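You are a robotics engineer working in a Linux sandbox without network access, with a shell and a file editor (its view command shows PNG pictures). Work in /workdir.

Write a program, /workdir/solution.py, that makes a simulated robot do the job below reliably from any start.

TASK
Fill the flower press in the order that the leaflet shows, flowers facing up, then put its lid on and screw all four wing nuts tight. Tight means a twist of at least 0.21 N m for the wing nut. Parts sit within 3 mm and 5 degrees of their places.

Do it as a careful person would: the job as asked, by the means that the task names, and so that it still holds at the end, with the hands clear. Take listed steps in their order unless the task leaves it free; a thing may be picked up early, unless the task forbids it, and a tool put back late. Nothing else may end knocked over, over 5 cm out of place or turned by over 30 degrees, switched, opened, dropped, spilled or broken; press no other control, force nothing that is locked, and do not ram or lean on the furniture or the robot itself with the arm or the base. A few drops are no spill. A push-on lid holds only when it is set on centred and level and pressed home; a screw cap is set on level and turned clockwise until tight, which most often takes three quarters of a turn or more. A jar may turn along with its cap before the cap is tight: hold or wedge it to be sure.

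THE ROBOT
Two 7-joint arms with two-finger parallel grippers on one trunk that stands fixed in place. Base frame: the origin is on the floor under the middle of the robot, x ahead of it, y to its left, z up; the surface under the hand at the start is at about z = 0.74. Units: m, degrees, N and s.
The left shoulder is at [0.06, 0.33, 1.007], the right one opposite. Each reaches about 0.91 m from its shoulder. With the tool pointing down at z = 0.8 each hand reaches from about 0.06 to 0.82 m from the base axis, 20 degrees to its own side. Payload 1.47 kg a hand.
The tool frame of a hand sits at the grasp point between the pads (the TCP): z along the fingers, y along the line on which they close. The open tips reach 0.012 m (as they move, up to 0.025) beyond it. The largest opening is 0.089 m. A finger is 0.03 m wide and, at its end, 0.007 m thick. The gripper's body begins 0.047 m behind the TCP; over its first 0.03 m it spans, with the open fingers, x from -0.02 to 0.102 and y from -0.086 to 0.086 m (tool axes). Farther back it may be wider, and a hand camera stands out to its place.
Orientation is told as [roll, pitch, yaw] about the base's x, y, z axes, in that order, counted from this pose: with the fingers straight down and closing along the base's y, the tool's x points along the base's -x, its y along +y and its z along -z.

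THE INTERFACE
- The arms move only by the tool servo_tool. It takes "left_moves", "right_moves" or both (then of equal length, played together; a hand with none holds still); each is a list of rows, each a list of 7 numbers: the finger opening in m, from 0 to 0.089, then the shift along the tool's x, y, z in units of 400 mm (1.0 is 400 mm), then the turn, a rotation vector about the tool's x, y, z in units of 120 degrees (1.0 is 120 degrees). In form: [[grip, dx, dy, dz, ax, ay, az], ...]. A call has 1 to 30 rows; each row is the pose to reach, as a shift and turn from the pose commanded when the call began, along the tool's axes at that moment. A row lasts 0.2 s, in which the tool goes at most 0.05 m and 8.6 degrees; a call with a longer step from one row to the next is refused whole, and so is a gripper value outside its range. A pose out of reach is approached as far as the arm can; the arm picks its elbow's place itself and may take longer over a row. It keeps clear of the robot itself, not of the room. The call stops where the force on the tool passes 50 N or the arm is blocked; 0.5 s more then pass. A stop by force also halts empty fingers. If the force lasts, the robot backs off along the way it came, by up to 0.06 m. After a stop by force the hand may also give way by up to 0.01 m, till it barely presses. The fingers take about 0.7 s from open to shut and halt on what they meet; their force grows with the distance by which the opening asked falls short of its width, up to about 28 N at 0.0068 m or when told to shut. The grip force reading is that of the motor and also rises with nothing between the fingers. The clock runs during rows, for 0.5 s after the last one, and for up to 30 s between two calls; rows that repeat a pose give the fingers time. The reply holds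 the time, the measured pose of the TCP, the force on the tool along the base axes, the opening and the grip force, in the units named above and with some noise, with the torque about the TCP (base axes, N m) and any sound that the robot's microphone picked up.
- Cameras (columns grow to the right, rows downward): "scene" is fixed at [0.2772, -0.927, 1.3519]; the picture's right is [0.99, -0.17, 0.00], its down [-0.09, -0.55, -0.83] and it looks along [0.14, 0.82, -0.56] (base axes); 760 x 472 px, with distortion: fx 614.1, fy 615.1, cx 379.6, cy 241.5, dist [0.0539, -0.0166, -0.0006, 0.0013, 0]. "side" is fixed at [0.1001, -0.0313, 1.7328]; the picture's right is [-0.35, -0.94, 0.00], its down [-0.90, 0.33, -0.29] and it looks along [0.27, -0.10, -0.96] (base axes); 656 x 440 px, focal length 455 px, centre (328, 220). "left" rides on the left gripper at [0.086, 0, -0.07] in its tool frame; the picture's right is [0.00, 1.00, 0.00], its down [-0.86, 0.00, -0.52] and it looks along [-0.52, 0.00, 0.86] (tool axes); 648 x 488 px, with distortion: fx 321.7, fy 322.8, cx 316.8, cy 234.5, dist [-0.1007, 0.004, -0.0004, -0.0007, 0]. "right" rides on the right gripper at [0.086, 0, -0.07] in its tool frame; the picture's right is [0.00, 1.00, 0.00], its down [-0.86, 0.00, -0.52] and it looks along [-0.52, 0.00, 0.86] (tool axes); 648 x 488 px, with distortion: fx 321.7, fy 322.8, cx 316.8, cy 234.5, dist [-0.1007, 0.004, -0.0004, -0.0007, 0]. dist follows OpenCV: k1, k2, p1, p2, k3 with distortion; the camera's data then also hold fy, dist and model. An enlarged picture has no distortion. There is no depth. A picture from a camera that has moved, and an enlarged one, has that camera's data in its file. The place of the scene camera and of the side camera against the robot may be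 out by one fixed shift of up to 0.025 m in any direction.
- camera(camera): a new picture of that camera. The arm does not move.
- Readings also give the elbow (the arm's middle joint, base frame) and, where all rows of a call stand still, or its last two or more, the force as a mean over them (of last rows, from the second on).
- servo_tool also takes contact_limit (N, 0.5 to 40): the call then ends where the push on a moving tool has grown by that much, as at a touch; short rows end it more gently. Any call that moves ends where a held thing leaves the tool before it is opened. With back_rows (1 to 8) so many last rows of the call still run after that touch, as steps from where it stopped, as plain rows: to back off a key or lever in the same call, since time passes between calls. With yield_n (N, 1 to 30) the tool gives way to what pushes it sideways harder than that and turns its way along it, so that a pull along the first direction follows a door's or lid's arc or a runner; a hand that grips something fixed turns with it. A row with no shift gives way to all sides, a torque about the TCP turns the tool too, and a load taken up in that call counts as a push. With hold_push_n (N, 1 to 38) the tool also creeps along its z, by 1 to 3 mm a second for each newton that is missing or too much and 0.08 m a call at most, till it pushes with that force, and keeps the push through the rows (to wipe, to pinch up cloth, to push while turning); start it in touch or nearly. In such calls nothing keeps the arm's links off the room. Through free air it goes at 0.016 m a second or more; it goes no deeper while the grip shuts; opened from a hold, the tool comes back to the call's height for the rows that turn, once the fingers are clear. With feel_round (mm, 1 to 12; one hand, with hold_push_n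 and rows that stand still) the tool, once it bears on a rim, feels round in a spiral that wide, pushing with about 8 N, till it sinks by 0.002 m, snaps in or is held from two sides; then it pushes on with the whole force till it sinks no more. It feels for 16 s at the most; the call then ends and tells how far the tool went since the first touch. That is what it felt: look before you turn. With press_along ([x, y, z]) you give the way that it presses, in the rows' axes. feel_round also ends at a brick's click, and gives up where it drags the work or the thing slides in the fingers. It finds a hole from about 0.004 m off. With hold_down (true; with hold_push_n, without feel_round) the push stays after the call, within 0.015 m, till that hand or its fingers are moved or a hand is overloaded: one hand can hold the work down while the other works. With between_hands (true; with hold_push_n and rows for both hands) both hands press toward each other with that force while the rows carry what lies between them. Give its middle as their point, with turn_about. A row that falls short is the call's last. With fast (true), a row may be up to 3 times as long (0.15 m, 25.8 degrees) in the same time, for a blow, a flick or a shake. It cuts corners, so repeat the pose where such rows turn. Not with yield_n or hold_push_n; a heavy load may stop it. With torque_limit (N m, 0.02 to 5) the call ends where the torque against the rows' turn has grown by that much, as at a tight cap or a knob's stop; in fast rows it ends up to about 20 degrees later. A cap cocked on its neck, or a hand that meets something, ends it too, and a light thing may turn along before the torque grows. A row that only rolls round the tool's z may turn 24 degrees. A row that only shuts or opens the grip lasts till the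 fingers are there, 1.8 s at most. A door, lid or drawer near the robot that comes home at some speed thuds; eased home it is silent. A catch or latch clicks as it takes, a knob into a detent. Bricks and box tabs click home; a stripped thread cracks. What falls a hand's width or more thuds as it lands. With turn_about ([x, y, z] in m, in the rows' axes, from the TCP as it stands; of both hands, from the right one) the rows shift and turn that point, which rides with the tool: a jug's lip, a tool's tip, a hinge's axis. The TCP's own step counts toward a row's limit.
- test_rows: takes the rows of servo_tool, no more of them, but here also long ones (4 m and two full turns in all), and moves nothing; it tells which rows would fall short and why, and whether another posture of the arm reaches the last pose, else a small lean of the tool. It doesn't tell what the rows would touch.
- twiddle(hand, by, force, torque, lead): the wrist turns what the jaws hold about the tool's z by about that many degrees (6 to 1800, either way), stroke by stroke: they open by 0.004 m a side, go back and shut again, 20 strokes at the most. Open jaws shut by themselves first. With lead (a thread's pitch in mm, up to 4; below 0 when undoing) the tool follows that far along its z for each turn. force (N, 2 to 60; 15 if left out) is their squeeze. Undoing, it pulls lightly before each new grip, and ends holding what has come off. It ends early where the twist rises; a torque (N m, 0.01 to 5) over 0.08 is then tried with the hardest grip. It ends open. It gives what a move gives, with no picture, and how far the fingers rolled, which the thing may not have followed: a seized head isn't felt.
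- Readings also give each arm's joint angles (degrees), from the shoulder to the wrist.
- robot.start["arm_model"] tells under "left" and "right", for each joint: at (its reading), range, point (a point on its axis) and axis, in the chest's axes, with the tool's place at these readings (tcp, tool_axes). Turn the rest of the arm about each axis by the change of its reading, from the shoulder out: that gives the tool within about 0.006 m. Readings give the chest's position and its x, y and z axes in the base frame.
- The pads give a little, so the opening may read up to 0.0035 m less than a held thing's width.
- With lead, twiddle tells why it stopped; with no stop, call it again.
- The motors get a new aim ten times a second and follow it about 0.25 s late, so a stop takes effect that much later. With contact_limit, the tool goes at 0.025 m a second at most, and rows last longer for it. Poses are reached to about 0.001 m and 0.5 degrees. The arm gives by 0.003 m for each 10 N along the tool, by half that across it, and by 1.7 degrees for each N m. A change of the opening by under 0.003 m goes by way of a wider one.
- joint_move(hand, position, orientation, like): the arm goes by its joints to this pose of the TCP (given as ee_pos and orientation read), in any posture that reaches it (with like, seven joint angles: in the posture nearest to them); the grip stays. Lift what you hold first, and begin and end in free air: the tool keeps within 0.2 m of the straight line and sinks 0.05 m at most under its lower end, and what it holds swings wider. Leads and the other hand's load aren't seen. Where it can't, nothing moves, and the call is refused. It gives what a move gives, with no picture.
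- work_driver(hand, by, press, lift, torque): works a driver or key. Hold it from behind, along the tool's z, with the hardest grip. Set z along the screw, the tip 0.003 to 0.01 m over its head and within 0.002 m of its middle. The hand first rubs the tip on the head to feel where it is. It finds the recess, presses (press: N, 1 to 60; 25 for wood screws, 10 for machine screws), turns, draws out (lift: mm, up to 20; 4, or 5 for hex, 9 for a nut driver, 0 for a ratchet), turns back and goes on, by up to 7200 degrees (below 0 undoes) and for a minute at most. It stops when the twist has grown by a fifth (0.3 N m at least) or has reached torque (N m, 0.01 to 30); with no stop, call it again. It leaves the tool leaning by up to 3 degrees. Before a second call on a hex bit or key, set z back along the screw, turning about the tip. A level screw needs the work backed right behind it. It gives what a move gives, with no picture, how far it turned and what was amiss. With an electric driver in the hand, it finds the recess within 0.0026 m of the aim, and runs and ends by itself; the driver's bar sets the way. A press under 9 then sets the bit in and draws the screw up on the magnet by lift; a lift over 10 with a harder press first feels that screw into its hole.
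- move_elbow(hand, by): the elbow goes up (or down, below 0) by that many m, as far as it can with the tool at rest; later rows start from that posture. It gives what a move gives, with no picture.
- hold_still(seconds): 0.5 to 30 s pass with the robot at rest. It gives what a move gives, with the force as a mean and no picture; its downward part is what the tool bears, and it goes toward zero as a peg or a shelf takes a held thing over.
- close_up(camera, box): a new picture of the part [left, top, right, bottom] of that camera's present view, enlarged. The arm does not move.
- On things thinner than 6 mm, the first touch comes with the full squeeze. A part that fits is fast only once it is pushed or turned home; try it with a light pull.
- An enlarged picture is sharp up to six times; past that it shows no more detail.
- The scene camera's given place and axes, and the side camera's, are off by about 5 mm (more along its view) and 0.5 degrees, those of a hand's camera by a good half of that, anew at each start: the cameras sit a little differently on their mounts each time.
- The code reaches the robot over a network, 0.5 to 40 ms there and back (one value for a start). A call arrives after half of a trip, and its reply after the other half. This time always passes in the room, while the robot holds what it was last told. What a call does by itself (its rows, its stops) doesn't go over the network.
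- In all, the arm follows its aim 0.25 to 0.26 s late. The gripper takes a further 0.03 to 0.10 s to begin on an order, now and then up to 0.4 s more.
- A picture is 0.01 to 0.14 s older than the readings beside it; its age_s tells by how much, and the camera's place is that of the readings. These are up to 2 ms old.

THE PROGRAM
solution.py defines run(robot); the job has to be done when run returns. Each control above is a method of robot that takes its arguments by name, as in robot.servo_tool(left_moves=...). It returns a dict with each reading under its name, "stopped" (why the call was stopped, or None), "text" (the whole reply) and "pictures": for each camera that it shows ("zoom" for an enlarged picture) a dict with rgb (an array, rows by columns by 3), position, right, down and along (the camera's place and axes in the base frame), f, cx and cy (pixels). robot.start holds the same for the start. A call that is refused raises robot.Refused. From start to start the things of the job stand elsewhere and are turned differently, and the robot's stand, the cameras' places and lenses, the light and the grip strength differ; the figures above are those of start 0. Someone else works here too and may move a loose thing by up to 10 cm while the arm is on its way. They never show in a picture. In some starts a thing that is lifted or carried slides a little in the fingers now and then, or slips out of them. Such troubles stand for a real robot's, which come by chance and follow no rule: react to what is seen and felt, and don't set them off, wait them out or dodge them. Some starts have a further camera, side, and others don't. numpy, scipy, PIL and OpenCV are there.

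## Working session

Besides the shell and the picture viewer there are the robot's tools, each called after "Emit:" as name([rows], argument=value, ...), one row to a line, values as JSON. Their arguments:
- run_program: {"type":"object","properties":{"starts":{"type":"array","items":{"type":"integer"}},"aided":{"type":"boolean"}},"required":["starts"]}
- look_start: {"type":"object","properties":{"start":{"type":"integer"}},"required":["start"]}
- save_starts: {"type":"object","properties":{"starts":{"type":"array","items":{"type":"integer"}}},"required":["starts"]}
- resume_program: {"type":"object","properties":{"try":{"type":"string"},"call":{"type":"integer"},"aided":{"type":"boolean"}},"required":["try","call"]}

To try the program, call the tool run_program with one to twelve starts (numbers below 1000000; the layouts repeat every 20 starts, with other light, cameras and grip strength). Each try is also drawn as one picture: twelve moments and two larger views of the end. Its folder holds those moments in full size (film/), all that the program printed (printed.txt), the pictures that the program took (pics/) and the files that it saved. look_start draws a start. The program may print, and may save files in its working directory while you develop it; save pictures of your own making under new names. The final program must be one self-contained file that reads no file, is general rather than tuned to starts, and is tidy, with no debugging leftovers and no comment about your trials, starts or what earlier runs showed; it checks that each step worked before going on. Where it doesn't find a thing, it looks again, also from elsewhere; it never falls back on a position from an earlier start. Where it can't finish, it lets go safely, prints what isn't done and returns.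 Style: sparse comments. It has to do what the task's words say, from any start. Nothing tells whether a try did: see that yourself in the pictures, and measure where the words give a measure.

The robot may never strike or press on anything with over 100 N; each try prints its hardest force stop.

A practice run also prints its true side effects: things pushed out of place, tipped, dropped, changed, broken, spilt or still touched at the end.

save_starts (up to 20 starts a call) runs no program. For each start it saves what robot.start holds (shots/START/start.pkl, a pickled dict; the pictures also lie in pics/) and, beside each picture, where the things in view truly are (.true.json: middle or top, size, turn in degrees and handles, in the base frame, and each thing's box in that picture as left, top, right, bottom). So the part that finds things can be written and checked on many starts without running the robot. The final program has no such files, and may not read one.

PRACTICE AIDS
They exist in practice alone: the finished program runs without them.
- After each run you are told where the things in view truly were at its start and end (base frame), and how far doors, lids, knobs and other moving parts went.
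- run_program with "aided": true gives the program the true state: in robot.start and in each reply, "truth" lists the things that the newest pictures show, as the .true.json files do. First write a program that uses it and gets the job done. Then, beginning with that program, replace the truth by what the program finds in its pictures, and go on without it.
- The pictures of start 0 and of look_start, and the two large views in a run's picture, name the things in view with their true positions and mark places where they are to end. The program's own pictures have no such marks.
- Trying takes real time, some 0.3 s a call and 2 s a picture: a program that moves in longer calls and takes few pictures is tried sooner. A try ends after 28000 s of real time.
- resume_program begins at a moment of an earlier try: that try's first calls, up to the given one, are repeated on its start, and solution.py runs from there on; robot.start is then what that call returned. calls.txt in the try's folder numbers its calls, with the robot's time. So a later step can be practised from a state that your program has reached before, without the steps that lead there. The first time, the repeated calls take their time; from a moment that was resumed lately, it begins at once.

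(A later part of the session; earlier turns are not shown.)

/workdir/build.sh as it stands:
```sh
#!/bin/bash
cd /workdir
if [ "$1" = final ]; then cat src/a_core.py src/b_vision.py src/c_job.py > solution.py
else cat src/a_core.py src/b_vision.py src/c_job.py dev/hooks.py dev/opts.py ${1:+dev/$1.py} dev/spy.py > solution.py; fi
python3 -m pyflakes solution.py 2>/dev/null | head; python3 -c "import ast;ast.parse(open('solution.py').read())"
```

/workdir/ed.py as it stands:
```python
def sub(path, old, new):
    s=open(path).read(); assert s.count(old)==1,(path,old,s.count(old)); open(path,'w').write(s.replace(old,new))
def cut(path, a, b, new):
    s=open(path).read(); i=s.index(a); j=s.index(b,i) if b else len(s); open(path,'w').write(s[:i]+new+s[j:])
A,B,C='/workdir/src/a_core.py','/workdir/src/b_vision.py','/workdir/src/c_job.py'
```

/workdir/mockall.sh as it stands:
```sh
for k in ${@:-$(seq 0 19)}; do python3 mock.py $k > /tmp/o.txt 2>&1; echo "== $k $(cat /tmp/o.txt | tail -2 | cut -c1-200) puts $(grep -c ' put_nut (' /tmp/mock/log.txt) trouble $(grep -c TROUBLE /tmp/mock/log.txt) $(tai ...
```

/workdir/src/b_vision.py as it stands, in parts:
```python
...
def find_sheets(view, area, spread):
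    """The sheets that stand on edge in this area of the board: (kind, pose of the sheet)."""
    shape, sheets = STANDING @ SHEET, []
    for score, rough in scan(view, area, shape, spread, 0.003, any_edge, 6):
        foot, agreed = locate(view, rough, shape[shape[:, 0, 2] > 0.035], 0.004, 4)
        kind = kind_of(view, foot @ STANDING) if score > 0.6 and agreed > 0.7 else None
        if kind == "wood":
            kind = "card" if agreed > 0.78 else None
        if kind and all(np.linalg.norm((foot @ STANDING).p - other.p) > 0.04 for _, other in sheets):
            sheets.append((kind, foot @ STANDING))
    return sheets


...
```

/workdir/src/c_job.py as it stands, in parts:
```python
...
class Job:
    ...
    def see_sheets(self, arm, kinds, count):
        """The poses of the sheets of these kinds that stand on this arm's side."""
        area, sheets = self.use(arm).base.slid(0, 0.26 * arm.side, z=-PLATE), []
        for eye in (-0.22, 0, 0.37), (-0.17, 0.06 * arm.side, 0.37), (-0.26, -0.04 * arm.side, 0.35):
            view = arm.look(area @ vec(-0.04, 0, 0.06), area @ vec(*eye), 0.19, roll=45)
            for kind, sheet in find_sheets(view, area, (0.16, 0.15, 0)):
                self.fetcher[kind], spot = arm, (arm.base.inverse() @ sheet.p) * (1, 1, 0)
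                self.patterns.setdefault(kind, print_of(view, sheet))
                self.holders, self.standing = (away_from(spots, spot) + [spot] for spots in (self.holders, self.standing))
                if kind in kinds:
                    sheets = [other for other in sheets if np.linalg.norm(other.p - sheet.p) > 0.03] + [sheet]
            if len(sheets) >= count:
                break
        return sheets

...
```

```bash
cd /workdir && cp -r src src_old12 && python3 - <<'E'
from ed import *
sub(B,'if score > 0.6 and agreed > 0.7 else None','if score > 0.6 and agreed > 0.62 else None')
sub(C,'for eye in (-0.22, 0, 0.37), (-0.17, 0.06 * arm.side, 0.37), (-0.26, -0.04 * arm.side, 0.35):','for eye in (-0.22, 0, 0.37), (-0.26, -0.04 * arm.side, 0.35), (-0.17, 0.06 * arm.side, 0.37):')
E
cat dev/opts.py; echo ----; cat dev/spy.py; echo ----; cat dev/hooks.py; ./build.sh && time bash mockall.sh
```

```text
QUIET = ('other', 'do', 'nearest', 'use', 'find_plates', 'scoops', 'layable', 'clears', 'untried', 'map_out', 'meeting', 'fits', 'free_spots', 'driver_grips', 'moving_grips', 'place_for', 'retry', 'tilted_place', 'bolt', 'nut_grip', 'hover', 'stroke', 'lower_edge', 'lid_plan', 'visit', 'leave', 'upright', 'base', 'sheet_grip')
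LOUD = ('calibrate', 'fit_nut', 'follow_slide')
MAIN = None
PEEK = ('start_nut', 'put_nut')
----

# ---- dev spy: wraps Job methods for logging
import traceback, functools
_run = run
SP = [None]
def fmt(v):
    if isinstance(v, Pose): return 'P(%.1f,%.1f,%.1f|%s)' % (*v.p * 1000, ','.join('%.1f' % a for a in turn_of(v.R)))
    if isinstance(v, Arm): return v.name
    if isinstance(v, View): return 'view'
    if isinstance(v, list) and len(v) > 3 and isinstance(v[0], Pose): return 'T%d' % len(v)
    if isinstance(v, (tuple, list)): return '(' + ' '.join(map(fmt, v)) + ')'
    if isinstance(v, (float, np.floating)): return '%.4g' % v
    return str(v)
def tline(word, origin=None):
    S = SP[0]
    o = np.zeros(3) if origin is None else origin
    return ' | '.join('%s %d,%d,%d y%d t%d' % (t['name'].split()[0][:4] if 'blot' in t['name'] else t['name'].split()[-1][:4], *np.round((vec(*t['centre']) - o) * 1000), t['yaw'], t['tilt']) for t in S.truth if word(t))
def stack():
    S = SP[0]; b = things(S.truth, 'base')
    if b:
        c = vec(*b[0]['centre']); c[2] = 0.757
        log('   TRUTH', b[0]['centre'], b[0]['yaw'], tline(lambda t: np.hypot(*(vec(*t['centre']) - c)[:2]) < 0.09 and 'board' not in t['name'] and 'base' not in t['name'], c))
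DEPTH = [0]
def wrapm(cls, name, after=None, tag=True):
    f = getattr(cls, name) if cls else globals()[name]
    @functools.wraps(f)
    def g(*a, **k):
        S = SP[0]; old = S.tag
        if cls and tag: S.tag = name
        DEPTH[0] += 1
        try: r = f(*a, **k)
        except Trouble as e:
            log('TROUBLE in', name, e, 'q', S.q('left'), S.q('right')); raise
        finally: S.tag = old; DEPTH[0] -= 1
        log(' ' * DEPTH[0] + '#%d t%.0f' % (S.n, S.last['time']), name, fmt(a[1:] if cls else ()), '->', fmt(r))
        if after: after(*a)
        return r
    setattr(cls, name, g) if cls else globals().__setitem__(name, g)
for n in [n for n in vars(Job) if not n.startswith('_') and callable(getattr(Job, n)) and n not in QUIET]:
    wrapm(Job, n, (lambda *a: stack()) if n in ('see_top', 'see_bolts', 'lid_is_on') else (lambda *a: log('   TRUTH', tline(lambda t: 'nut' in t['name']))) if n == 'see_nut' else (lambda s, *a: log('   spots', np.round(np.array(s.spots)[:, :2] * 1000).astype(int).tolist() if s.spots else [])) if n == 'survey' else None)
def peek(name):
    f = getattr(Job, name)
    def g(s, *a, **k):
        S = SP[0]
        if AIDED[0]:
            old = S.tag; S.tag = 'peek_' + name; arm = a[0] if isinstance(a[0], Arm) else s.driver
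            S.camera(camera=arm.name); S.tag = old
            held = [v for v in a if isinstance(v, Pose)]
            if held:
                e = arm.pose @ held[0]; lid = 'lid' in name; p = e @ (vec(0, 0, 0.0035) if lid else NUT_MIDDLE)
                log('   HELD', name, 'yaw %.0f tilt %.0f:' % (e.yaw, tilt(e)), tline(lambda t: ('lid' if lid else 'nut') in t['name'] and np.linalg.norm(t['centre'] - p) < 0.05, p))
            else: stack()
        return f(s, *a, **k)
    setattr(Job, name, g)
AIDED = [False]
for n in PEEK: peek(n)
_press = Arm.press
def press(s, force, *a, **k):
    z = s.pose.p[2]; f = s.force; _press(s, force, *a, **k); log('     press z %.1f -> %.1f' % (1000 * z, 1000 * s.pose.p[2]), 'xy', s.pose.p[:2], 'F', f, s.force, 'M', s.moment)
Arm.press = press
_stroke = Job.stroke
def stroke(s, *a, **k):
    t0 = s.turned[a[0]]; r = _stroke(s, *a, **k); A = s.driver; log('        stroke %.0f' % (s.turned[a[0]] - t0), np.round(A.pose.p * 1000, 1), 'F', A.force, 'Mz', A.moment[2], 'q7', A.last_joint, 'w %.1f' % (A.width * 1000)); return r
Job.stroke = stroke
for n in LOUD: wrapm(None, n)
_fly, _settle = Arm.fly, Arm.settle
def fly(s, goal, posture):
    _fly(s, goal, posture); log('     fly', s.name, 't%.0f' % SP[0].last['time'], SP[0].q(s.name), 'err %.1f' % (1000 * np.linalg.norm(s.pose.p - goal.p)))
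def settle(s, goal, *a, **k):
    n = SP[0].n; _settle(s, goal, *a, **k); log('     settle', SP[0].n - n, np.round((s.pose.p - goal.p) * 1000, 1), SP[0].q(s.name), 'F', s.force)
Arm.fly, Arm.settle = fly, settle
def run(robot):
    t0 = time.time(); S = SP[0] = Spy(robot); AIDED[0] = 'truth' in robot.start
    try: (MAIN or _run)(S)
    except Exception: log(traceback.format_exc()); print('EXC', traceback.format_exc()[-300:])
    log('END t%.0f real %.0f calls %d' % (S.last['time'], time.time() - t0, S.n))
----


# ---- dev hooks
import pickle, time
np.set_printoptions(precision=4, suppress=True, linewidth=220)
LOG = open('log.txt', 'w')
def log(*a): print(*a, file=LOG, flush=True)
class Spy:
    def __init__(s, robot):
        s.r = robot; s.start = robot.start; s.Refused = robot.Refused; s.n = 0; s.tag = ''; s.meta = []; s.last = robot.start
        s.truth = robot.start.get('truth', [])
    def __getattr__(s, name):
        f = getattr(s.r, name)
        def call(**kw):
            try: r = f(**kw)
            except s.Refused as e:
                log('REFUSED', name, str(e)[:200]); raise
            s.n += 1; s.last = {**s.last, **r}
            ex = [l for l in r['text'].split('\n') if not l.startswith(('time', 'left_', 'right_', 'chest', 'left joints', 'right joints', 'stopped')) and 'times;' not in l and l]
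            if name in ('close_up', 'camera'): ex = []
            if r.get('stopped') or ex: log('  #%d t%.0f' % (s.n, s.last['time']), (r.get('stopped') or '')[:60], str(ex)[:250] if ex else '')
            if r.get('pictures'):
                s.truth = r.get('truth', [])
                for k, p in r['pictures'].items():
                    s.meta.append(dict(n=s.n, tag=s.tag, key=k, cam=kw.get('camera'), pic={a: b for a, b in p.items() if a != 'rgb'}, reply={a: b for a, b in s.last.items() if a not in ('pictures', 'text', 'arm_model')}, fresh='time' in r))
                pickle.dump(s.meta, open('meta.pkl', 'wb'))
            return r
        return call
    def q(s, n): return np.round(s.last[n + '_joint angles']).astype(int)
def things(truth, word): return [t for t in truth if word in t['name']]
== 0  puts 0 trouble 0 END t896 real 2 calls 468
== 1  puts 3 trouble 0 END t1004 real 2 calls 529
== 2  puts 0 trouble 0 END t888 real 2 calls 466
== 3  puts 2 trouble 0 END t927 real 2 calls 500
== 4  puts 1 trouble 0 END t929 real 1 calls 488
== 5  puts 0 trouble 0 END t923 real 1 calls 472
== 6  puts 0 trouble 0 END t897 real 1 calls 469
== 7  puts 2 trouble 0 END t933 real 2 calls 498
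== 8  puts 2 trouble 0 END t945 real 2 calls 500
== 9  puts 2 trouble 0 END t949 real 2 calls 499
== 10  puts 0 trouble 0 END t884 real 2 calls 464
== 11  puts 0 trouble 0 END t874 real 2 calls 463
== 12  puts 1 trouble 0 END t920 real 2 calls 485
== 13  puts 1 trouble 0 END t923 real 2 calls 486
== 14  puts 2 trouble 0 END t921 real 2 calls 495
== 15  puts 1 trouble 0 END t921 real 2 calls 487
== 16  puts 2 trouble 0 END t936 real 2 calls 498
== 17  puts 1 trouble 0 END t930 real 2 calls 484
== 18  puts 0 trouble 0 END t897 real 2 calls 468
== 19  puts 0 trouble 0 END t885 real 2 calls 467
real	0m43.135s
user	0m43.827s
sys	0m2.370s
```

Emit:
run_program(starts=[220,222,224,225,226,229,230,231,241,243,247,248])

```text
start 220: the program ran to its end; ended at 1457 s after 744 calls; force stops 0; side effects: none; picture: runs/035_start220/film.png
truly, at the start (base frame, m): corrugated card middle [0.36, 0.14, 0.808], turned -90.0 degrees; pansy blotter middle [0.514, -0.36, 0.808], turned -90.0 degrees; corrugated card middle [0.435, 0.14, 0.808], turned -90.0 degrees; fern blotter middle [0.439, -0.5, 0.808], turned -90.0 degrees; corrugated card middle [0.51, 0.14, 0.808], turned -90.0 degrees; marigold blotter middle [0.364, -0.375, 0.808], turned -90.0 degrees; flower press lid middle [0.5, -0.017, 0.76], turned -90.0 degrees; wing nut middle [0.484, -0.317, 0.756], turned 111.0 degrees; wing nut middle [0.605, -0.035, 0.756], turned -135.0 degrees; wing nut middle [0.356, 0.052, 0.756], turned -106.0 degrees; wing nut middle [0.419, -0.291, 0.756], turned 136.0 degrees; flower press base middle [0.48, -0.185, 0.768], turned -90.0 degrees; flower press drawing board middle [0.47, -0.185, 0.75], turned -90.0 degrees; flower press leaflet middle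 [0.771, -0.114, 0.873], turned -92.0 degrees
truly, at the end (base frame, m): corrugated card middle [0.479, -0.187, 0.768], turned -90.0 degrees; pansy blotter middle [0.479, -0.187, 0.761], turned -90.0 degrees; corrugated card middle [0.479, -0.187, 0.763], turned -90.0 degrees; fern blotter middle [0.479, -0.187, 0.766], turned -90.0 degrees; corrugated card middle [0.48, -0.186, 0.758], turned -91.0 degrees; marigold blotter middle [0.479, -0.187, 0.771], turned -90.0 degrees; flower press lid middle [0.479, -0.187, 0.784], turned 89.0 degrees; wing nut middle [0.425, -0.238, 0.789], turned -24.0 degrees; wing nut middle [0.533, -0.133, 0.789], turned 172.0 degrees; wing nut middle [0.531, -0.239, 0.789], turned 150.0 degrees; wing nut middle [0.427, -0.132, 0.789], turned -6.0 degrees

start 222: the program ran to its end; ended at 1172 s after 586 calls; force stops 0; side effects: none; picture: runs/035_start222/film.png
truly, at the start (base frame, m): corrugated card middle [0.41, 0.19, 0.808], turned -90.0 degrees; pansy blotter middle [0.564, -0.31, 0.808], turned -90.0 degrees; corrugated card middle [0.485, 0.19, 0.808], turned -90.0 degrees; fern blotter middle [0.489, -0.45, 0.808], turned -90.0 degrees; corrugated card middle [0.56, 0.19, 0.808], turned -90.0 degrees; marigold blotter middle [0.414, -0.325, 0.808], turned -90.0 degrees; flower press lid middle [0.55, 0.033, 0.76], turned -90.0 degrees; wing nut middle [0.414, 0.097, 0.756], turned 58.0 degrees; wing nut middle [0.346, -0.251, 0.748], turned 122.0 degrees; wing nut middle [0.352, -0.329, 0.748], turned -77.0 degrees; wing nut middle [0.652, -0.286, 0.756], turned -81.0 degrees; flower press base middle [0.53, -0.135, 0.768], turned -90.0 degrees; flower press drawing board middle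 [0.52, -0.135, 0.75], turned -90.0 degrees
truly, at the end (base frame, m): corrugated card middle [0.528, -0.135, 0.768], turned -90.0 degrees; pansy blotter middle [0.529, -0.134, 0.761], turned -90.0 degrees; corrugated card middle [0.528, -0.135, 0.763], turned -89.0 degrees; fern blotter middle [0.528, -0.135, 0.766], turned -90.0 degrees; corrugated card middle [0.53, -0.137, 0.758], turned -90.0 degrees; marigold blotter middle [0.528, -0.135, 0.771], turned -90.0 degrees; flower press lid middle [0.528, -0.135, 0.784], turned 89.0 degrees; wing nut middle [0.477, -0.082, 0.789], turned 163.0 degrees; wing nut middle [0.582, -0.189, 0.789], turned -43.0 degrees; wing nut middle [0.583, -0.083, 0.789], turned 156.0 degrees; wing nut middle [0.476, -0.188, 0.789], turned 144.0 degrees

start 224: the program ran to its end; ended at 1254 s after 628 calls; force stops 0; side effects: none; picture: runs/035_start224/film.png
truly, at the start (base frame, m): corrugated card middle [0.46, 0.19, 0.808], turned -90.0 degrees; pansy blotter middle [0.615, -0.31, 0.808], turned -90.0 degrees; corrugated card middle [0.535, 0.19, 0.808], turned -90.0 degrees; fern blotter middle [0.54, -0.45, 0.808], turned -90.0 degrees; corrugated card middle [0.61, 0.19, 0.808], turned -90.0 degrees; marigold blotter middle [0.465, -0.325, 0.808], turned -90.0 degrees; flower press lid middle [0.485, 0.029, 0.76], turned 82.0 degrees; wing nut middle [0.699, 0.143, 0.756], turned -58.0 degrees; wing nut middle [0.713, -0.199, 0.756], turned 38.0 degrees; wing nut middle [0.595, 0.024, 0.756], turned -87.0 degrees; wing nut middle [0.425, -0.428, 0.756], turned 157.0 degrees; flower press base middle [0.58, -0.135, 0.768], turned -90.0 degrees; flower press drawing board middle [0.57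, -0.135, 0.75], turned -90.0 degrees
truly, at the end (base frame, m): corrugated card middle [0.579, -0.138, 0.768], turned -89.0 degrees; pansy blotter middle [0.579, -0.137, 0.761], turned -90.0 degrees; corrugated card middle [0.579, -0.137, 0.763], turned -89.0 degrees; fern blotter middle [0.579, -0.137, 0.766], turned -89.0 degrees; corrugated card middle [0.579, -0.137, 0.758], turned -90.0 degrees; flower press lid middle [0.579, -0.135, 0.784], turned -90.0 degrees; wing nut middle [0.632, -0.189, 0.789], turned 147.0 degrees; wing nut middle [0.632, -0.083, 0.789], turned -23.0 degrees; wing nut middle [0.526, -0.188, 0.789], turned 153.0 degrees; wing nut middle [0.526, -0.082, 0.789], turned -23.0 degrees

start 225: the program ran to its end; ended at 1170 s after 577 calls; force stops 0; side effects: none; picture: runs/035_start225/film.png
truly, at the start (base frame, m): corrugated card middle [0.31, 0.19, 0.808], turned -90.0 degrees; pansy blotter middle [0.465, -0.31, 0.808], turned -90.0 degrees; corrugated card middle [0.385, 0.19, 0.808], turned -90.0 degrees; fern blotter middle [0.39, -0.45, 0.808], turned -90.0 degrees; corrugated card middle [0.46, 0.19, 0.808], turned -90.0 degrees; marigold blotter middle [0.315, -0.325, 0.808], turned -90.0 degrees; flower press lid middle [0.422, 0.032, 0.76], turned 160.0 degrees; wing nut middle [0.249, -0.15, 0.748], turned -48.0 degrees; wing nut middle [0.412, -0.272, 0.756], turned 135.0 degrees; wing nut middle [0.533, -0.324, 0.756], turned 76.0 degrees; wing nut middle [0.437, -0.521, 0.756], turned 6.0 degrees; flower press base middle [0.43, -0.135, 0.768], turned -90.0 degrees; flower press drawing board middle [0.42, -0.135, 0.75], turned -90.0 degrees; flower press leaflet middle [0.727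, -0.174, 0.873], turned -92.0 degrees
truly, at the end (base frame, m): corrugated card middle [0.432, -0.136, 0.768], turned -92.0 degrees; pansy blotter middle [0.431, -0.137, 0.761], turned -93.0 degrees; corrugated card middle [0.432, -0.136, 0.763], turned -92.0 degrees; fern blotter middle [0.432, -0.136, 0.766], turned -92.0 degrees; corrugated card middle [0.43, -0.137, 0.758], turned -91.0 degrees; marigold blotter middle [0.432, -0.136, 0.771], turned -92.0 degrees; flower press lid middle [0.431, -0.136, 0.784], turned 89.0 degrees; wing nut middle [0.377, -0.188, 0.789], turned 173.0 degrees; wing nut middle [0.484, -0.083, 0.789], turned -8.0 degrees; wing nut middle [0.483, -0.189, 0.789], turned -19.0 degrees; wing nut middle [0.378, -0.082, 0.789], turned 4.0 degrees

start 226: the program ran to its end; ended at 1222 s after 603 calls; force stops 0; side effects: none; picture: runs/035_start226/film.png
truly, at the start (base frame, m): corrugated card middle [0.41, 0.14, 0.808], turned -90.0 degrees; pansy blotter middle [0.565, -0.36, 0.808], turned -90.0 degrees; corrugated card middle [0.485, 0.14, 0.808], turned -90.0 degrees; fern blotter middle [0.49, -0.5, 0.808], turned -90.0 degrees; corrugated card middle [0.56, 0.14, 0.808], turned -90.0 degrees; marigold blotter middle [0.415, -0.375, 0.808], turned -90.0 degrees; flower press lid middle [0.459, -0.02, 0.76], turned 20.0 degrees; wing nut middle [0.6, 0.074, 0.756], turned 10.0 degrees; wing nut middle [0.624, -0.16, 0.756], turned -77.0 degrees; wing nut middle [0.359, -0.407, 0.749], turned 164.0 degrees; wing nut middle [0.557, -0.464, 0.756], turned 58.0 degrees; flower press base middle [0.53, -0.185, 0.768], turned -90.0 degrees; flower press drawing board middle [0.52, -0.185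, 0.75], turned -90.0 degrees
truly, at the end (base frame, m): corrugated card middle [0.531, -0.186, 0.768], turned -89.0 degrees; pansy blotter middle [0.531, -0.184, 0.761], turned -89.0 degrees; corrugated card middle [0.531, -0.186, 0.763], turned -89.0 degrees; fern blotter middle [0.531, -0.186, 0.766], turned -89.0 degrees; corrugated card middle [0.531, -0.187, 0.758], turned -90.0 degrees; marigold blotter middle [0.531, -0.186, 0.771], turned -89.0 degrees; flower press lid middle [0.529, -0.184, 0.784], turned -91.0 degrees; wing nut middle [0.583, -0.238, 0.789], turned -43.0 degrees; wing nut middle [0.477, -0.237, 0.789], turned 141.0 degrees; wing nut middle [0.584, -0.132, 0.789], turned -22.0 degrees; wing nut middle [0.478, -0.132, 0.789], turned -14.0 degrees

start 229: the program ran to its end; ended at 1324 s after 663 calls; force stops 0; side effects: none; picture: runs/035_start229/film.png
truly, at the start (base frame, m): corrugated card middle [0.31, 0.24, 0.808], turned -90.0 degrees; pansy blotter middle [0.464, -0.26, 0.808], turned -90.0 degrees; corrugated card middle [0.385, 0.24, 0.808], turned -90.0 degrees; fern blotter middle [0.389, -0.4, 0.808], turned -90.0 degrees; corrugated card middle [0.46, 0.24, 0.808], turned -90.0 degrees; marigold blotter middle [0.314, -0.275, 0.808], turned -90.0 degrees; flower press lid middle [0.45, 0.083, 0.76], turned -90.0 degrees; wing nut middle [0.348, 0.018, 0.756], turned -133.0 degrees; wing nut middle [0.252, 0.23, 0.745], turned -100.0 degrees; wing nut middle [0.32, 0.134, 0.756], turned 158.0 degrees; wing nut middle [0.351, -0.327, 0.756], turned -168.0 degrees; flower press base middle [0.43, -0.085, 0.768], turned -90.0 degrees; flower press leaflet middle [0.719, -0.169, 0.873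], turned -98.0 degrees; flower press drawing board middle [0.42, -0.085, 0.75], turned -90.0 degrees
truly, at the end (base frame, m): corrugated card middle [0.428, -0.084, 0.768], turned -90.0 degrees; pansy blotter middle [0.427, -0.084, 0.761], turned -92.0 degrees; corrugated card middle [0.428, -0.084, 0.763], turned -91.0 degrees; fern blotter middle [0.428, -0.084, 0.766], turned -90.0 degrees; corrugated card middle [0.429, -0.084, 0.758], turned 88.0 degrees; marigold blotter middle [0.428, -0.084, 0.771], turned -90.0 degrees; flower press lid middle [0.428, -0.083, 0.784], turned -91.0 degrees; wing nut middle [0.481, -0.138, 0.789], turned -29.0 degrees; wing nut middle [0.375, -0.137, 0.789], turned -13.0 degrees; wing nut middle [0.482, -0.032, 0.789], turned -10.0 degrees; wing nut middle [0.376, -0.031, 0.789], turned 11.0 degrees

start 230: the program ran to its end; ended at 1268 s after 616 calls; force stops 0; side effects: none; picture: runs/035_start230/film.png
truly, at the start (base frame, m): corrugated card middle [0.51, 0.14, 0.808], turned -90.0 degrees; pansy blotter middle [0.665, -0.36, 0.808], turned -90.0 degrees; corrugated card middle [0.585, 0.14, 0.808], turned -90.0 degrees; fern blotter middle [0.59, -0.5, 0.808], turned -90.0 degrees; corrugated card middle [0.66, 0.14, 0.808], turned -90.0 degrees; marigold blotter middle [0.515, -0.375, 0.808], turned -90.0 degrees; flower press lid middle [0.69, -0.019, 0.76], turned 99.0 degrees; wing nut middle [0.701, -0.302, 0.756], turned -156.0 degrees; wing nut middle [0.557, -0.341, 0.756], turned -37.0 degrees; wing nut middle [0.448, -0.105, 0.748], turned -153.0 degrees; wing nut middle [0.565, -0.286, 0.756], turned 71.0 degrees
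truly, at the end (base frame, m): corrugated card middle [0.63, -0.187, 0.768], turned -91.0 degrees; pansy blotter middle [0.631, -0.185, 0.761], turned -90.0 degrees; corrugated card middle [0.631, -0.187, 0.763], turned -90.0 degrees; fern blotter middle [0.631, -0.187, 0.766], turned -90.0 degrees; corrugated card middle [0.63, -0.186, 0.758], turned -91.0 degrees; marigold blotter middle [0.631, -0.187, 0.771], turned -90.0 degrees; flower press lid middle [0.631, -0.186, 0.784], turned -91.0 degrees; wing nut middle [0.577, -0.238, 0.789], turned 144.0 degrees; wing nut middle [0.683, -0.239, 0.789], turned 149.0 degrees; wing nut middle [0.685, -0.133, 0.789], turned -5.0 degrees; wing nut middle [0.579, -0.132, 0.789], turned -16.0 degrees

start 231: the program ran to its end; ended at 1213 s after 596 calls; force stops 0; side effects: none; picture: runs/035_start231/film.png
truly, at the start (base frame, m): corrugated card middle [0.51, 0.19, 0.808], turned -90.0 degrees; pansy blotter middle [0.664, -0.31, 0.808], turned -90.0 degrees; corrugated card middle [0.585, 0.19, 0.808], turned -90.0 degrees; fern blotter middle [0.589, -0.45, 0.808], turned -90.0 degrees; corrugated card middle [0.66, 0.19, 0.808], turned -90.0 degrees; marigold blotter middle [0.514, -0.325, 0.808], turned -90.0 degrees; flower press lid middle [0.65, 0.033, 0.76], turned -90.0 degrees; wing nut middle [0.53, -0.048, 0.756], turned -41.0 degrees; wing nut middle [0.576, -0.339, 0.756], turned -35.0 degrees; wing nut middle [0.448, -0.231, 0.748], turned -139.0 degrees; wing nut middle [0.477, 0.118, 0.756], turned -103.0 degrees; flower press base middle [0.63, -0.135, 0.768], turned -90.0 degrees; flower press drawing board middle [0.62, -0.135, 0.75], turned -90.0 degrees
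truly, at the end (base frame, m): corrugated card middle [0.63, -0.135, 0.768], turned -91.0 degrees; pansy blotter middle [0.63, -0.135, 0.761], turned -91.0 degrees; corrugated card middle [0.63, -0.135, 0.763], turned -91.0 degrees; fern blotter middle [0.63, -0.135, 0.766], turned -91.0 degrees; corrugated card middle [0.63, -0.136, 0.758], turned -90.0 degrees; marigold blotter middle [0.63, -0.135, 0.771], turned -91.0 degrees; flower press lid middle [0.63, -0.135, 0.784], turned -91.0 degrees; wing nut middle [0.577, -0.081, 0.789], turned 167.0 degrees; wing nut middle [0.682, -0.188, 0.789], turned 154.0 degrees; wing nut middle [0.683, -0.082, 0.789], turned 174.0 degrees; wing nut middle [0.576, -0.187, 0.789], turned 147.0 degrees

start 241: the program ran to its end; ended at 1579 s after 773 calls; force stops 0; side effects: none; picture: runs/035_start241/film.png
truly, at the start (base frame, m): corrugated card middle [0.51, 0.24, 0.808], turned -90.0 degrees; pansy blotter middle [0.664, -0.26, 0.808], turned -90.0 degrees; corrugated card middle [0.585, 0.24, 0.808], turned -90.0 degrees; fern blotter middle [0.589, -0.4, 0.808], turned -90.0 degrees; corrugated card middle [0.66, 0.24, 0.808], turned -90.0 degrees; marigold blotter middle [0.514, -0.275, 0.808], turned -90.0 degrees; flower press lid middle [0.65, 0.083, 0.76], turned -90.0 degrees; wing nut middle [0.54, 0.308, 0.756], turned -47.0 degrees; wing nut middle [0.759, 0.092, 0.756], turned -174.0 degrees; wing nut middle [0.731, -0.151, 0.756], turned 39.0 degrees; wing nut middle [0.515, 0.035, 0.756], turned -75.0 degrees; flower press base middle [0.63, -0.085, 0.768], turned -90.0 degrees; flower press drawing board middle [0.62, -0.085, 0.75], turned -90.0 degrees
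truly, at the end (base frame, m): corrugated card middle [0.63, -0.087, 0.768], turned -92.0 degrees; pansy blotter middle [0.63, -0.087, 0.761], turned -92.0 degrees; corrugated card middle [0.63, -0.087, 0.763], turned -92.0 degrees; fern blotter middle [0.63, -0.087, 0.766], turned -92.0 degrees; corrugated card middle [0.631, -0.085, 0.758], turned -92.0 degrees; marigold blotter middle [0.63, -0.087, 0.771], turned -91.0 degrees; flower press lid middle [0.629, -0.085, 0.784], turned 89.0 degrees; wing nut middle [0.682, -0.139, 0.789], turned 154.0 degrees; wing nut middle [0.683, -0.033, 0.789], turned -16.0 degrees; wing nut middle [0.578, -0.032, 0.789], turned -4.0 degrees; wing nut middle [0.576, -0.138, 0.789], turned 159.0 degrees

start 243: the program ran to its end; ended at 1263 s after 615 calls; force stops 0; side effects: none; picture: runs/035_start243/film.png
truly, at the start (base frame, m): corrugated card middle [0.46, 0.09, 0.808], turned -90.0 degrees; pansy blotter middle [0.614, -0.41, 0.808], turned -90.0 degrees; corrugated card middle [0.535, 0.09, 0.808], turned -90.0 degrees; fern blotter middle [0.539, -0.55, 0.808], turned -90.0 degrees; corrugated card middle [0.61, 0.09, 0.808], turned -90.0 degrees; marigold blotter middle [0.464, -0.425, 0.808], turned -90.0 degrees; flower press lid middle [0.6, -0.067, 0.76], turned -90.0 degrees; wing nut middle [0.641, 0.084, 0.756], turned -68.0 degrees; wing nut middle [0.674, -0.386, 0.756], turned -90.0 degrees; wing nut middle [0.484, -0.312, 0.756], turned -54.0 degrees; wing nut middle [0.683, -0.231, 0.756], turned 164.0 degrees; flower press base middle [0.58, -0.235, 0.768], turned -90.0 degrees; flower press drawing board middle [0.57, -0.235, 0.75], turned -90.0 degrees
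truly, at the end (base frame, m): corrugated card middle [0.577, -0.234, 0.768], turned -91.0 degrees; pansy blotter middle [0.577, -0.234, 0.761], turned -92.0 degrees; corrugated card middle [0.578, -0.234, 0.763], turned -92.0 degrees; fern blotter middle [0.577, -0.234, 0.766], turned -91.0 degrees; corrugated card middle [0.578, -0.236, 0.758], turned -91.0 degrees; flower press lid middle [0.578, -0.234, 0.784], turned 89.0 degrees; wing nut middle [0.525, -0.287, 0.789], turned 103.0 degrees; wing nut middle [0.632, -0.182, 0.789], turned 152.0 degrees; wing nut middle [0.526, -0.181, 0.789], turned 153.0 degrees; wing nut middle [0.631, -0.288, 0.789], turned -56.0 degrees

start 247: the program ran to its end; ended at 1334 s after 667 calls; force stops 0; side effects: none; picture: runs/035_start247/film.png
truly, at the start (base frame, m): corrugated card middle [0.36, 0.29, 0.808], turned -90.0 degrees; pansy blotter middle [0.514, -0.21, 0.808], turned -90.0 degrees; corrugated card middle [0.435, 0.29, 0.808], turned -90.0 degrees; fern blotter middle [0.439, -0.35, 0.808], turned -90.0 degrees; corrugated card middle [0.51, 0.29, 0.808], turned -90.0 degrees; marigold blotter middle [0.364, -0.225, 0.808], turned -90.0 degrees; flower press lid middle [0.5, 0.133, 0.76], turned -90.0 degrees; wing nut middle [0.573, -0.067, 0.756], turned -81.0 degrees; wing nut middle [0.359, 0.153, 0.756], turned 71.0 degrees; wing nut middle [0.393, 0.09, 0.756], turned -135.0 degrees; wing nut middle [0.306, 0.215, 0.746], turned 96.0 degrees; flower press base middle [0.48, -0.035, 0.768], turned -90.0 degrees; flower press drawing board middle [0.47, -0.035, 0.75], turned -90.0 degrees; flower press leaflet middle [0.787, -0.02, 0.873], turned -84.0 degrees
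truly, at the end (base frame, m): corrugated card middle [0.479, -0.033, 0.768], turned -91.0 degrees; pansy blotter middle [0.48, -0.033, 0.761], turned -91.0 degrees; corrugated card middle [0.479, -0.033, 0.763], turned -91.0 degrees; fern blotter middle [0.479, -0.034, 0.766], turned -91.0 degrees; corrugated card middle [0.48, -0.033, 0.758], turned -91.0 degrees; marigold blotter middle [0.479, -0.033, 0.771], turned -91.0 degrees; flower press lid middle [0.479, -0.034, 0.784], turned 89.0 degrees; wing nut middle [0.426, -0.087, 0.789], turned 169.0 degrees; wing nut middle [0.428, 0.019, 0.789], turned -178.0 degrees; wing nut middle [0.534, 0.017, 0.789], turned 3.0 degrees; wing nut middle [0.532, -0.089, 0.789], turned -17.0 degrees

start 248: the program ran to its end; ended at 1499 s after 775 calls; force stops 0; side effects: none; picture: runs/035_start248/film.png
truly, at the start (base frame, m): corrugated card middle [0.36, 0.19, 0.808], turned -90.0 degrees; pansy blotter middle [0.514, -0.31, 0.808], turned -90.0 degrees; corrugated card middle [0.435, 0.19, 0.808], turned -90.0 degrees; fern blotter middle [0.439, -0.45, 0.808], turned -90.0 degrees; corrugated card middle [0.51, 0.19, 0.808], turned -90.0 degrees; marigold blotter middle [0.364, -0.325, 0.808], turned -90.0 degrees; flower press lid middle [0.5, 0.033, 0.76], turned -90.0 degrees; wing nut middle [0.365, -0.01, 0.756], turned 85.0 degrees; wing nut middle [0.298, 0.085, 0.745], turned 101.0 degrees; wing nut middle [0.566, -0.272, 0.756], turned -139.0 degrees; wing nut middle [0.473, -0.52, 0.756], turned -65.0 degrees; flower press base middle [0.48, -0.135, 0.768], turned -90.0 degrees; flower press drawing board middle [0.47, -0.135, 0.75], turned -90.0 degrees; flower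 press leaflet middle [0.77, -0.085, 0.873], turned -95.0 degrees
truly, at the end (base frame, m): corrugated card middle [0.481, -0.134, 0.768], turned -91.0 degrees; pansy blotter middle [0.48, -0.136, 0.761], turned -91.0 degrees; corrugated card middle [0.481, -0.134, 0.763], turned -91.0 degrees; fern blotter middle [0.481, -0.134, 0.766], turned -91.0 degrees; corrugated card middle [0.481, -0.135, 0.758], turned -92.0 degrees; marigold blotter middle [0.481, -0.134, 0.771], turned -91.0 degrees; flower press lid middle [0.48, -0.134, 0.784], turned -90.0 degrees; wing nut middle [0.532, -0.188, 0.789], turned -21.0 degrees; wing nut middle [0.533, -0.082, 0.789], turned -5.0 degrees; wing nut middle [0.426, -0.187, 0.789], turned 169.0 degrees; wing nut middle [0.427, -0.081, 0.789], turned 177.0 degrees
```

```bash
cd /workdir; for d in runs/035_*; do echo "== $d $(cat $d/printed.txt | head -3) | $(tail -1 $d/log.txt) | square_up $(grep -c ' square_up ' $d/log.txt)"; grep -E 'TROUBLE|REFUSED' $d/log.txt | cut -c1-110 | sed 's/ q \[.*//' | uniq -c; done
```

```text
== runs/035_start220  | END t1457 real 2202 calls 744 | square_up 2
      1 TROUBLE in start_nut the right arm did not get through: stopped in row 8 (right hand): the held thing left the
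      1 TROUBLE in seat_nut the right arm did not get through: stopped in row 8 (right hand): the held thing left the 
      1 TROUBLE in start_nut the right arm did not get through: stopped in row 18 (right hand): the held thing left th
      1 TROUBLE in seat_nut the right arm did not get through: stopped in row 18 (right hand): the held thing left the
      1 TROUBLE in put_nut the right arm did not get through: stopped in row 2 (right hand): the held thing left the t
      1 TROUBLE in take_nut the right arm did not get through: stopped in row 2 (right hand): the held thing left the 
      1 TROUBLE in seat_nut the right arm did not get through: stopped in row 2 (right hand): the held thing left the 
== runs/035_start222  | END t1172 real 1961 calls 586 | square_up 1
== runs/035_start224  | END t1254 real 2077 calls 628 | square_up 1
== runs/035_start225  | END t1170 real 1859 calls 577 | square_up 1
== runs/035_start226  | END t1222 real 2060 calls 603 | square_up 1
== runs/035_start229  | END t1324 real 2106 calls 663 | square_up 1
      1 TROUBLE in carry_sheet the left arm did not get through: stopped in row 11 (left hand): the force on the tool 
      1 TROUBLE in place_sheet the left arm did not get through: stopped in row 11 (left hand): the force on the tool 
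== runs/035_start230  | END t1268 real 1964 calls 616 | square_up 2
== runs/035_start231  | END t1213 real 1868 calls 596 | square_up 1
== runs/035_start241  | END t1579 real 2335 calls 773 | square_up 1
      1 TROUBLE in pick_nut the left hand does not hold what it should
      1 TROUBLE in take_nut the left hand does not hold what it should
      1 TROUBLE in seat_nut the left hand does not hold what it should
== runs/035_start243  | END t1263 real 2165 calls 615 | square_up 1
== runs/035_start247  | END t1334 real 2120 calls 667 | square_up 2
== runs/035_start248  | END t1499 real 2277 calls 775 | square_up 1
      1 TROUBLE in see_top the marigold does not lie face up in the press
      1 TROUBLE in place_sheet the marigold does not lie face up in the press
      1 TROUBLE in start_nut the right arm did not get through: stopped in row 10 (right hand): the held thing left th
      1 TROUBLE in seat_nut the right arm did not get through: stopped in row 10 (right hand): the held thing left the
      1 TROUBLE in start_nut the right arm did not get through: stopped in row 7 (right hand): the held thing left the
      1 TROUBLE in seat_nut the right arm did not get through: stopped in row 7 (right hand): the held thing left the 
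```

View /workdir/runs/035_start224/film.png

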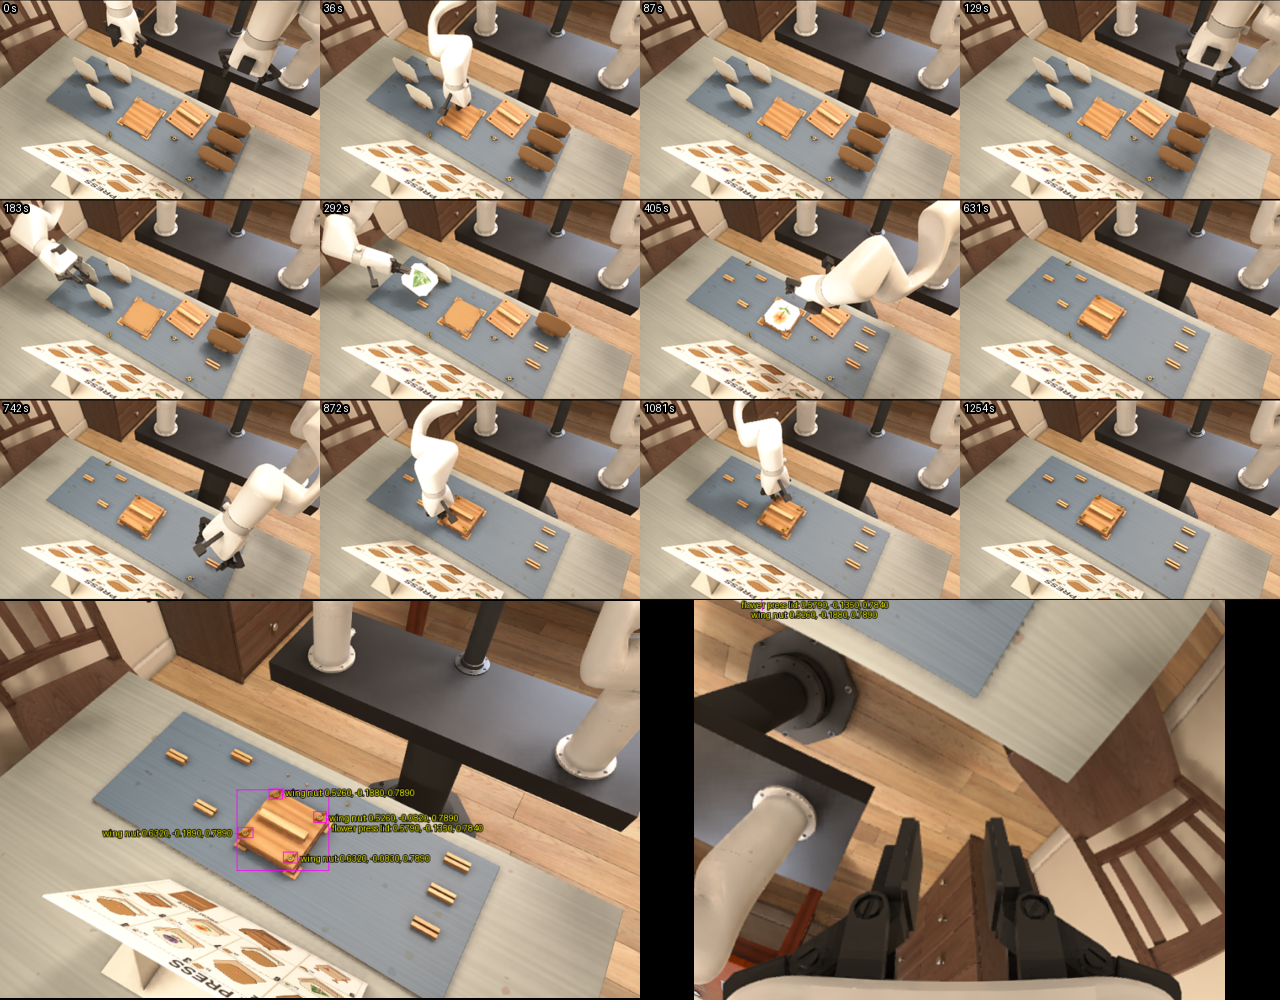

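```bash
cd /workdir && cat lg.py; cat show.py; grep -n -B12 -A32 'TROUBLE in see_top' runs/035_start248/log.txt | cut -c1-190
```

```text
import sys,re
# compact view of stroke lines
out=[];cur=[]
for l in open(sys.argv[1]):
    m=re.match(r'\s+stroke (\S+) .*Mz (\S+) q7 (\S+) w (\S+)',l)
    if m: cur.append('%s:%s/%s'%(m[1],m[2],m[4])); continue
    if cur and ('run_down' in l or 'firm_up' in l): l=l.rstrip()+'   '+' '.join(cur)+'\n'; cur=[]
    if re.search(sys.argv[2] if len(sys.argv)>2 else '.',l): print(l.rstrip()[:260])
import sys; from ds import *
run,tags,cols,scale=sys.argv[1],sys.argv[2].split(','),int(sys.argv[3]),float(sys.argv[4])
M=[m for r in run.split(',') for m in load('runs/'+r) if m['tag'] in tags]
if len(sys.argv)>5: M=eval('M[%s]'%sys.argv[5])
sheet([pic(m)['rgb'] for m in M],'v/a.png',cols,scale,['%s %d'%(m['tag'],m['n']) for m in M])
79-  #183 t355 see_top (right False) -> None
80- #183 t355 place_sheet (1 False) -> None
81-#183 t355 add_sheet ((card marigold)) -> None
82-  #185 t358 see_sheets (right (marigold) 1) -> (P(364.6,-323.6,808.5|0.2,-90.0,0.2))
83-     fly right t360 [ -43    0   -3  125   43  110 -143] err 0.7
84-  #190 t368 pluck_sheet (right P(364.6,-323.6,808.5|0.2,-90.0,0.2)) -> P(18.6,-0.0,68.6|88.7,17.6,-17.6)
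85-  #193 t375 carry_sheet (right P(18.6,-0.0,68.6|88.7,17.6,-17.6)) -> None
86-   #196 t380 see_in_hand (right P(18.6,0.0,68.6|88.7,17.6,-17.6)) -> P(18.2,-0.0,66.9|88.7,17.7,-17.7)
87-   #204 t392 lay_sheet (right P(18.2,-0.0,66.9|88.7,17.7,-17.7)) -> True
88-  #204 t392 put_in (right P(18.6,-0.0,68.6|88.7,17.6,-17.6) (P(0.0,0.0,0.0|0.0,0.0,0.0))) -> right
89-     fly right t397 [-27 -18  -1 119   0  79 -58] err 0.8
90-   #208 t401 overhead (left) -> view
91:TROUBLE in see_top the marigold does not lie face up in the press q [ 35   9  11 119   4  32 -15] [-27 -18  -1 119   0  79 -58]
92-TROUBLE in place_sheet the marigold does not lie face up in the press q [ 35   9  11 119   4  32 -15] [-27 -18  -1 119   0  79 -58]
93- #208 t401 let_go () -> None
94-     fly left t408 [-27 -18  -1 119   0  80 -58] err 0.5
95-  #216 t415 see_sheets (right (marigold) 1) -> ()
96-     fly right t445 [-26 -18  -2 119  -1  79 -58] err 0.8
97-     settle 1 [ 0.1 -0.2  0.5] [-18  28   1 132  70  78 -65] F [0.4 0.5 0.6]
98-   #240 t459 scoop_sheet (P(-2.9,-4.7,23.5|-5.2,5.3,-3.2) (P(0.0,0.0,0.0|0.0,0.0,0.0))) -> (right P(20.0,0.0,72.2|90.0,-0.0,0.0))
99-  #240 t459 retrieve_sheet ((P(0.0,0.0,0.0|0.0,0.0,0.0))) -> (right P(20.0,0.0,72.2|90.0,-0.0,0.0))
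100-   #243 t465 see_in_hand (right P(20.0,0.0,72.2|90.0,-0.0,0.0)) -> P(21.5,0.0,70.5|90.0,0.5,-0.5)
101-   #251 t476 lay_sheet (right P(21.5,0.0,70.5|90.0,0.5,-0.5)) -> True
102-  #251 t476 put_in (right P(20.0,0.0,72.2|90.0,-0.0,0.0) (P(0.0,0.0,0.0|0.0,0.0,0.0))) -> right
103-     fly right t480 [-27 -18  -1 119   0  79 -58] err 0.8
104-   #255 t484 overhead (left) -> view
105-     fly left t492 [-26 -18  -1 119   0  79 -57] err 0.7
106-  #261 t501 stopped in row 12 (right hand): the force on the tool change 
107-   #274 t527 square_up () -> None
108-     fly right t534 [-25 -18  -2 119  -1  79 -57] err 0.8
109-   #278 t537 overhead (left) -> view
110-  #278 t537 see_top (left True) -> None
111- #278 t537 place_sheet (1 True) -> None
112-#278 t537 add_sheet ((marigold)) -> None
113-     fly left t543 [-24 -18  -3 119  -1  79 -57] err 1.9
114-  #282 t546 overhead (right) -> view
115- #282 t546 lid_is_on () -> False
116- #288 t558 take_lid () -> (right P(0.0,-0.0,25.8|-127.2,127.2,-0.2) P(479.1,-134.4,781.5|0.0,0.0,-0.0))
117-  #290 t560 follow_slide () -> (P(2.0,0.0,24.3|-127.1,127.1,-0.3) 0.7083)
118-     settle 2 [-0.4  0.2 -0.1] [ 12  11  13 129  -4  40 118] F [-1.  -0.1 -1.6]
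119-  #293 t566 stopped in row 12 (right hand): the force on the tool change 
120- #293 t566 lower_lid (right P(0.0,-0.0,25.8|-127.2,127.2,-0.2) P(479.1,-134.4,781.5|0.0,0.0,-0.0)) -> None
121-  #297 t573 overhead (right) -> view
122- #297 t573 lid_is_on () -> True
123-#297 t573 add_lid () -> None
```

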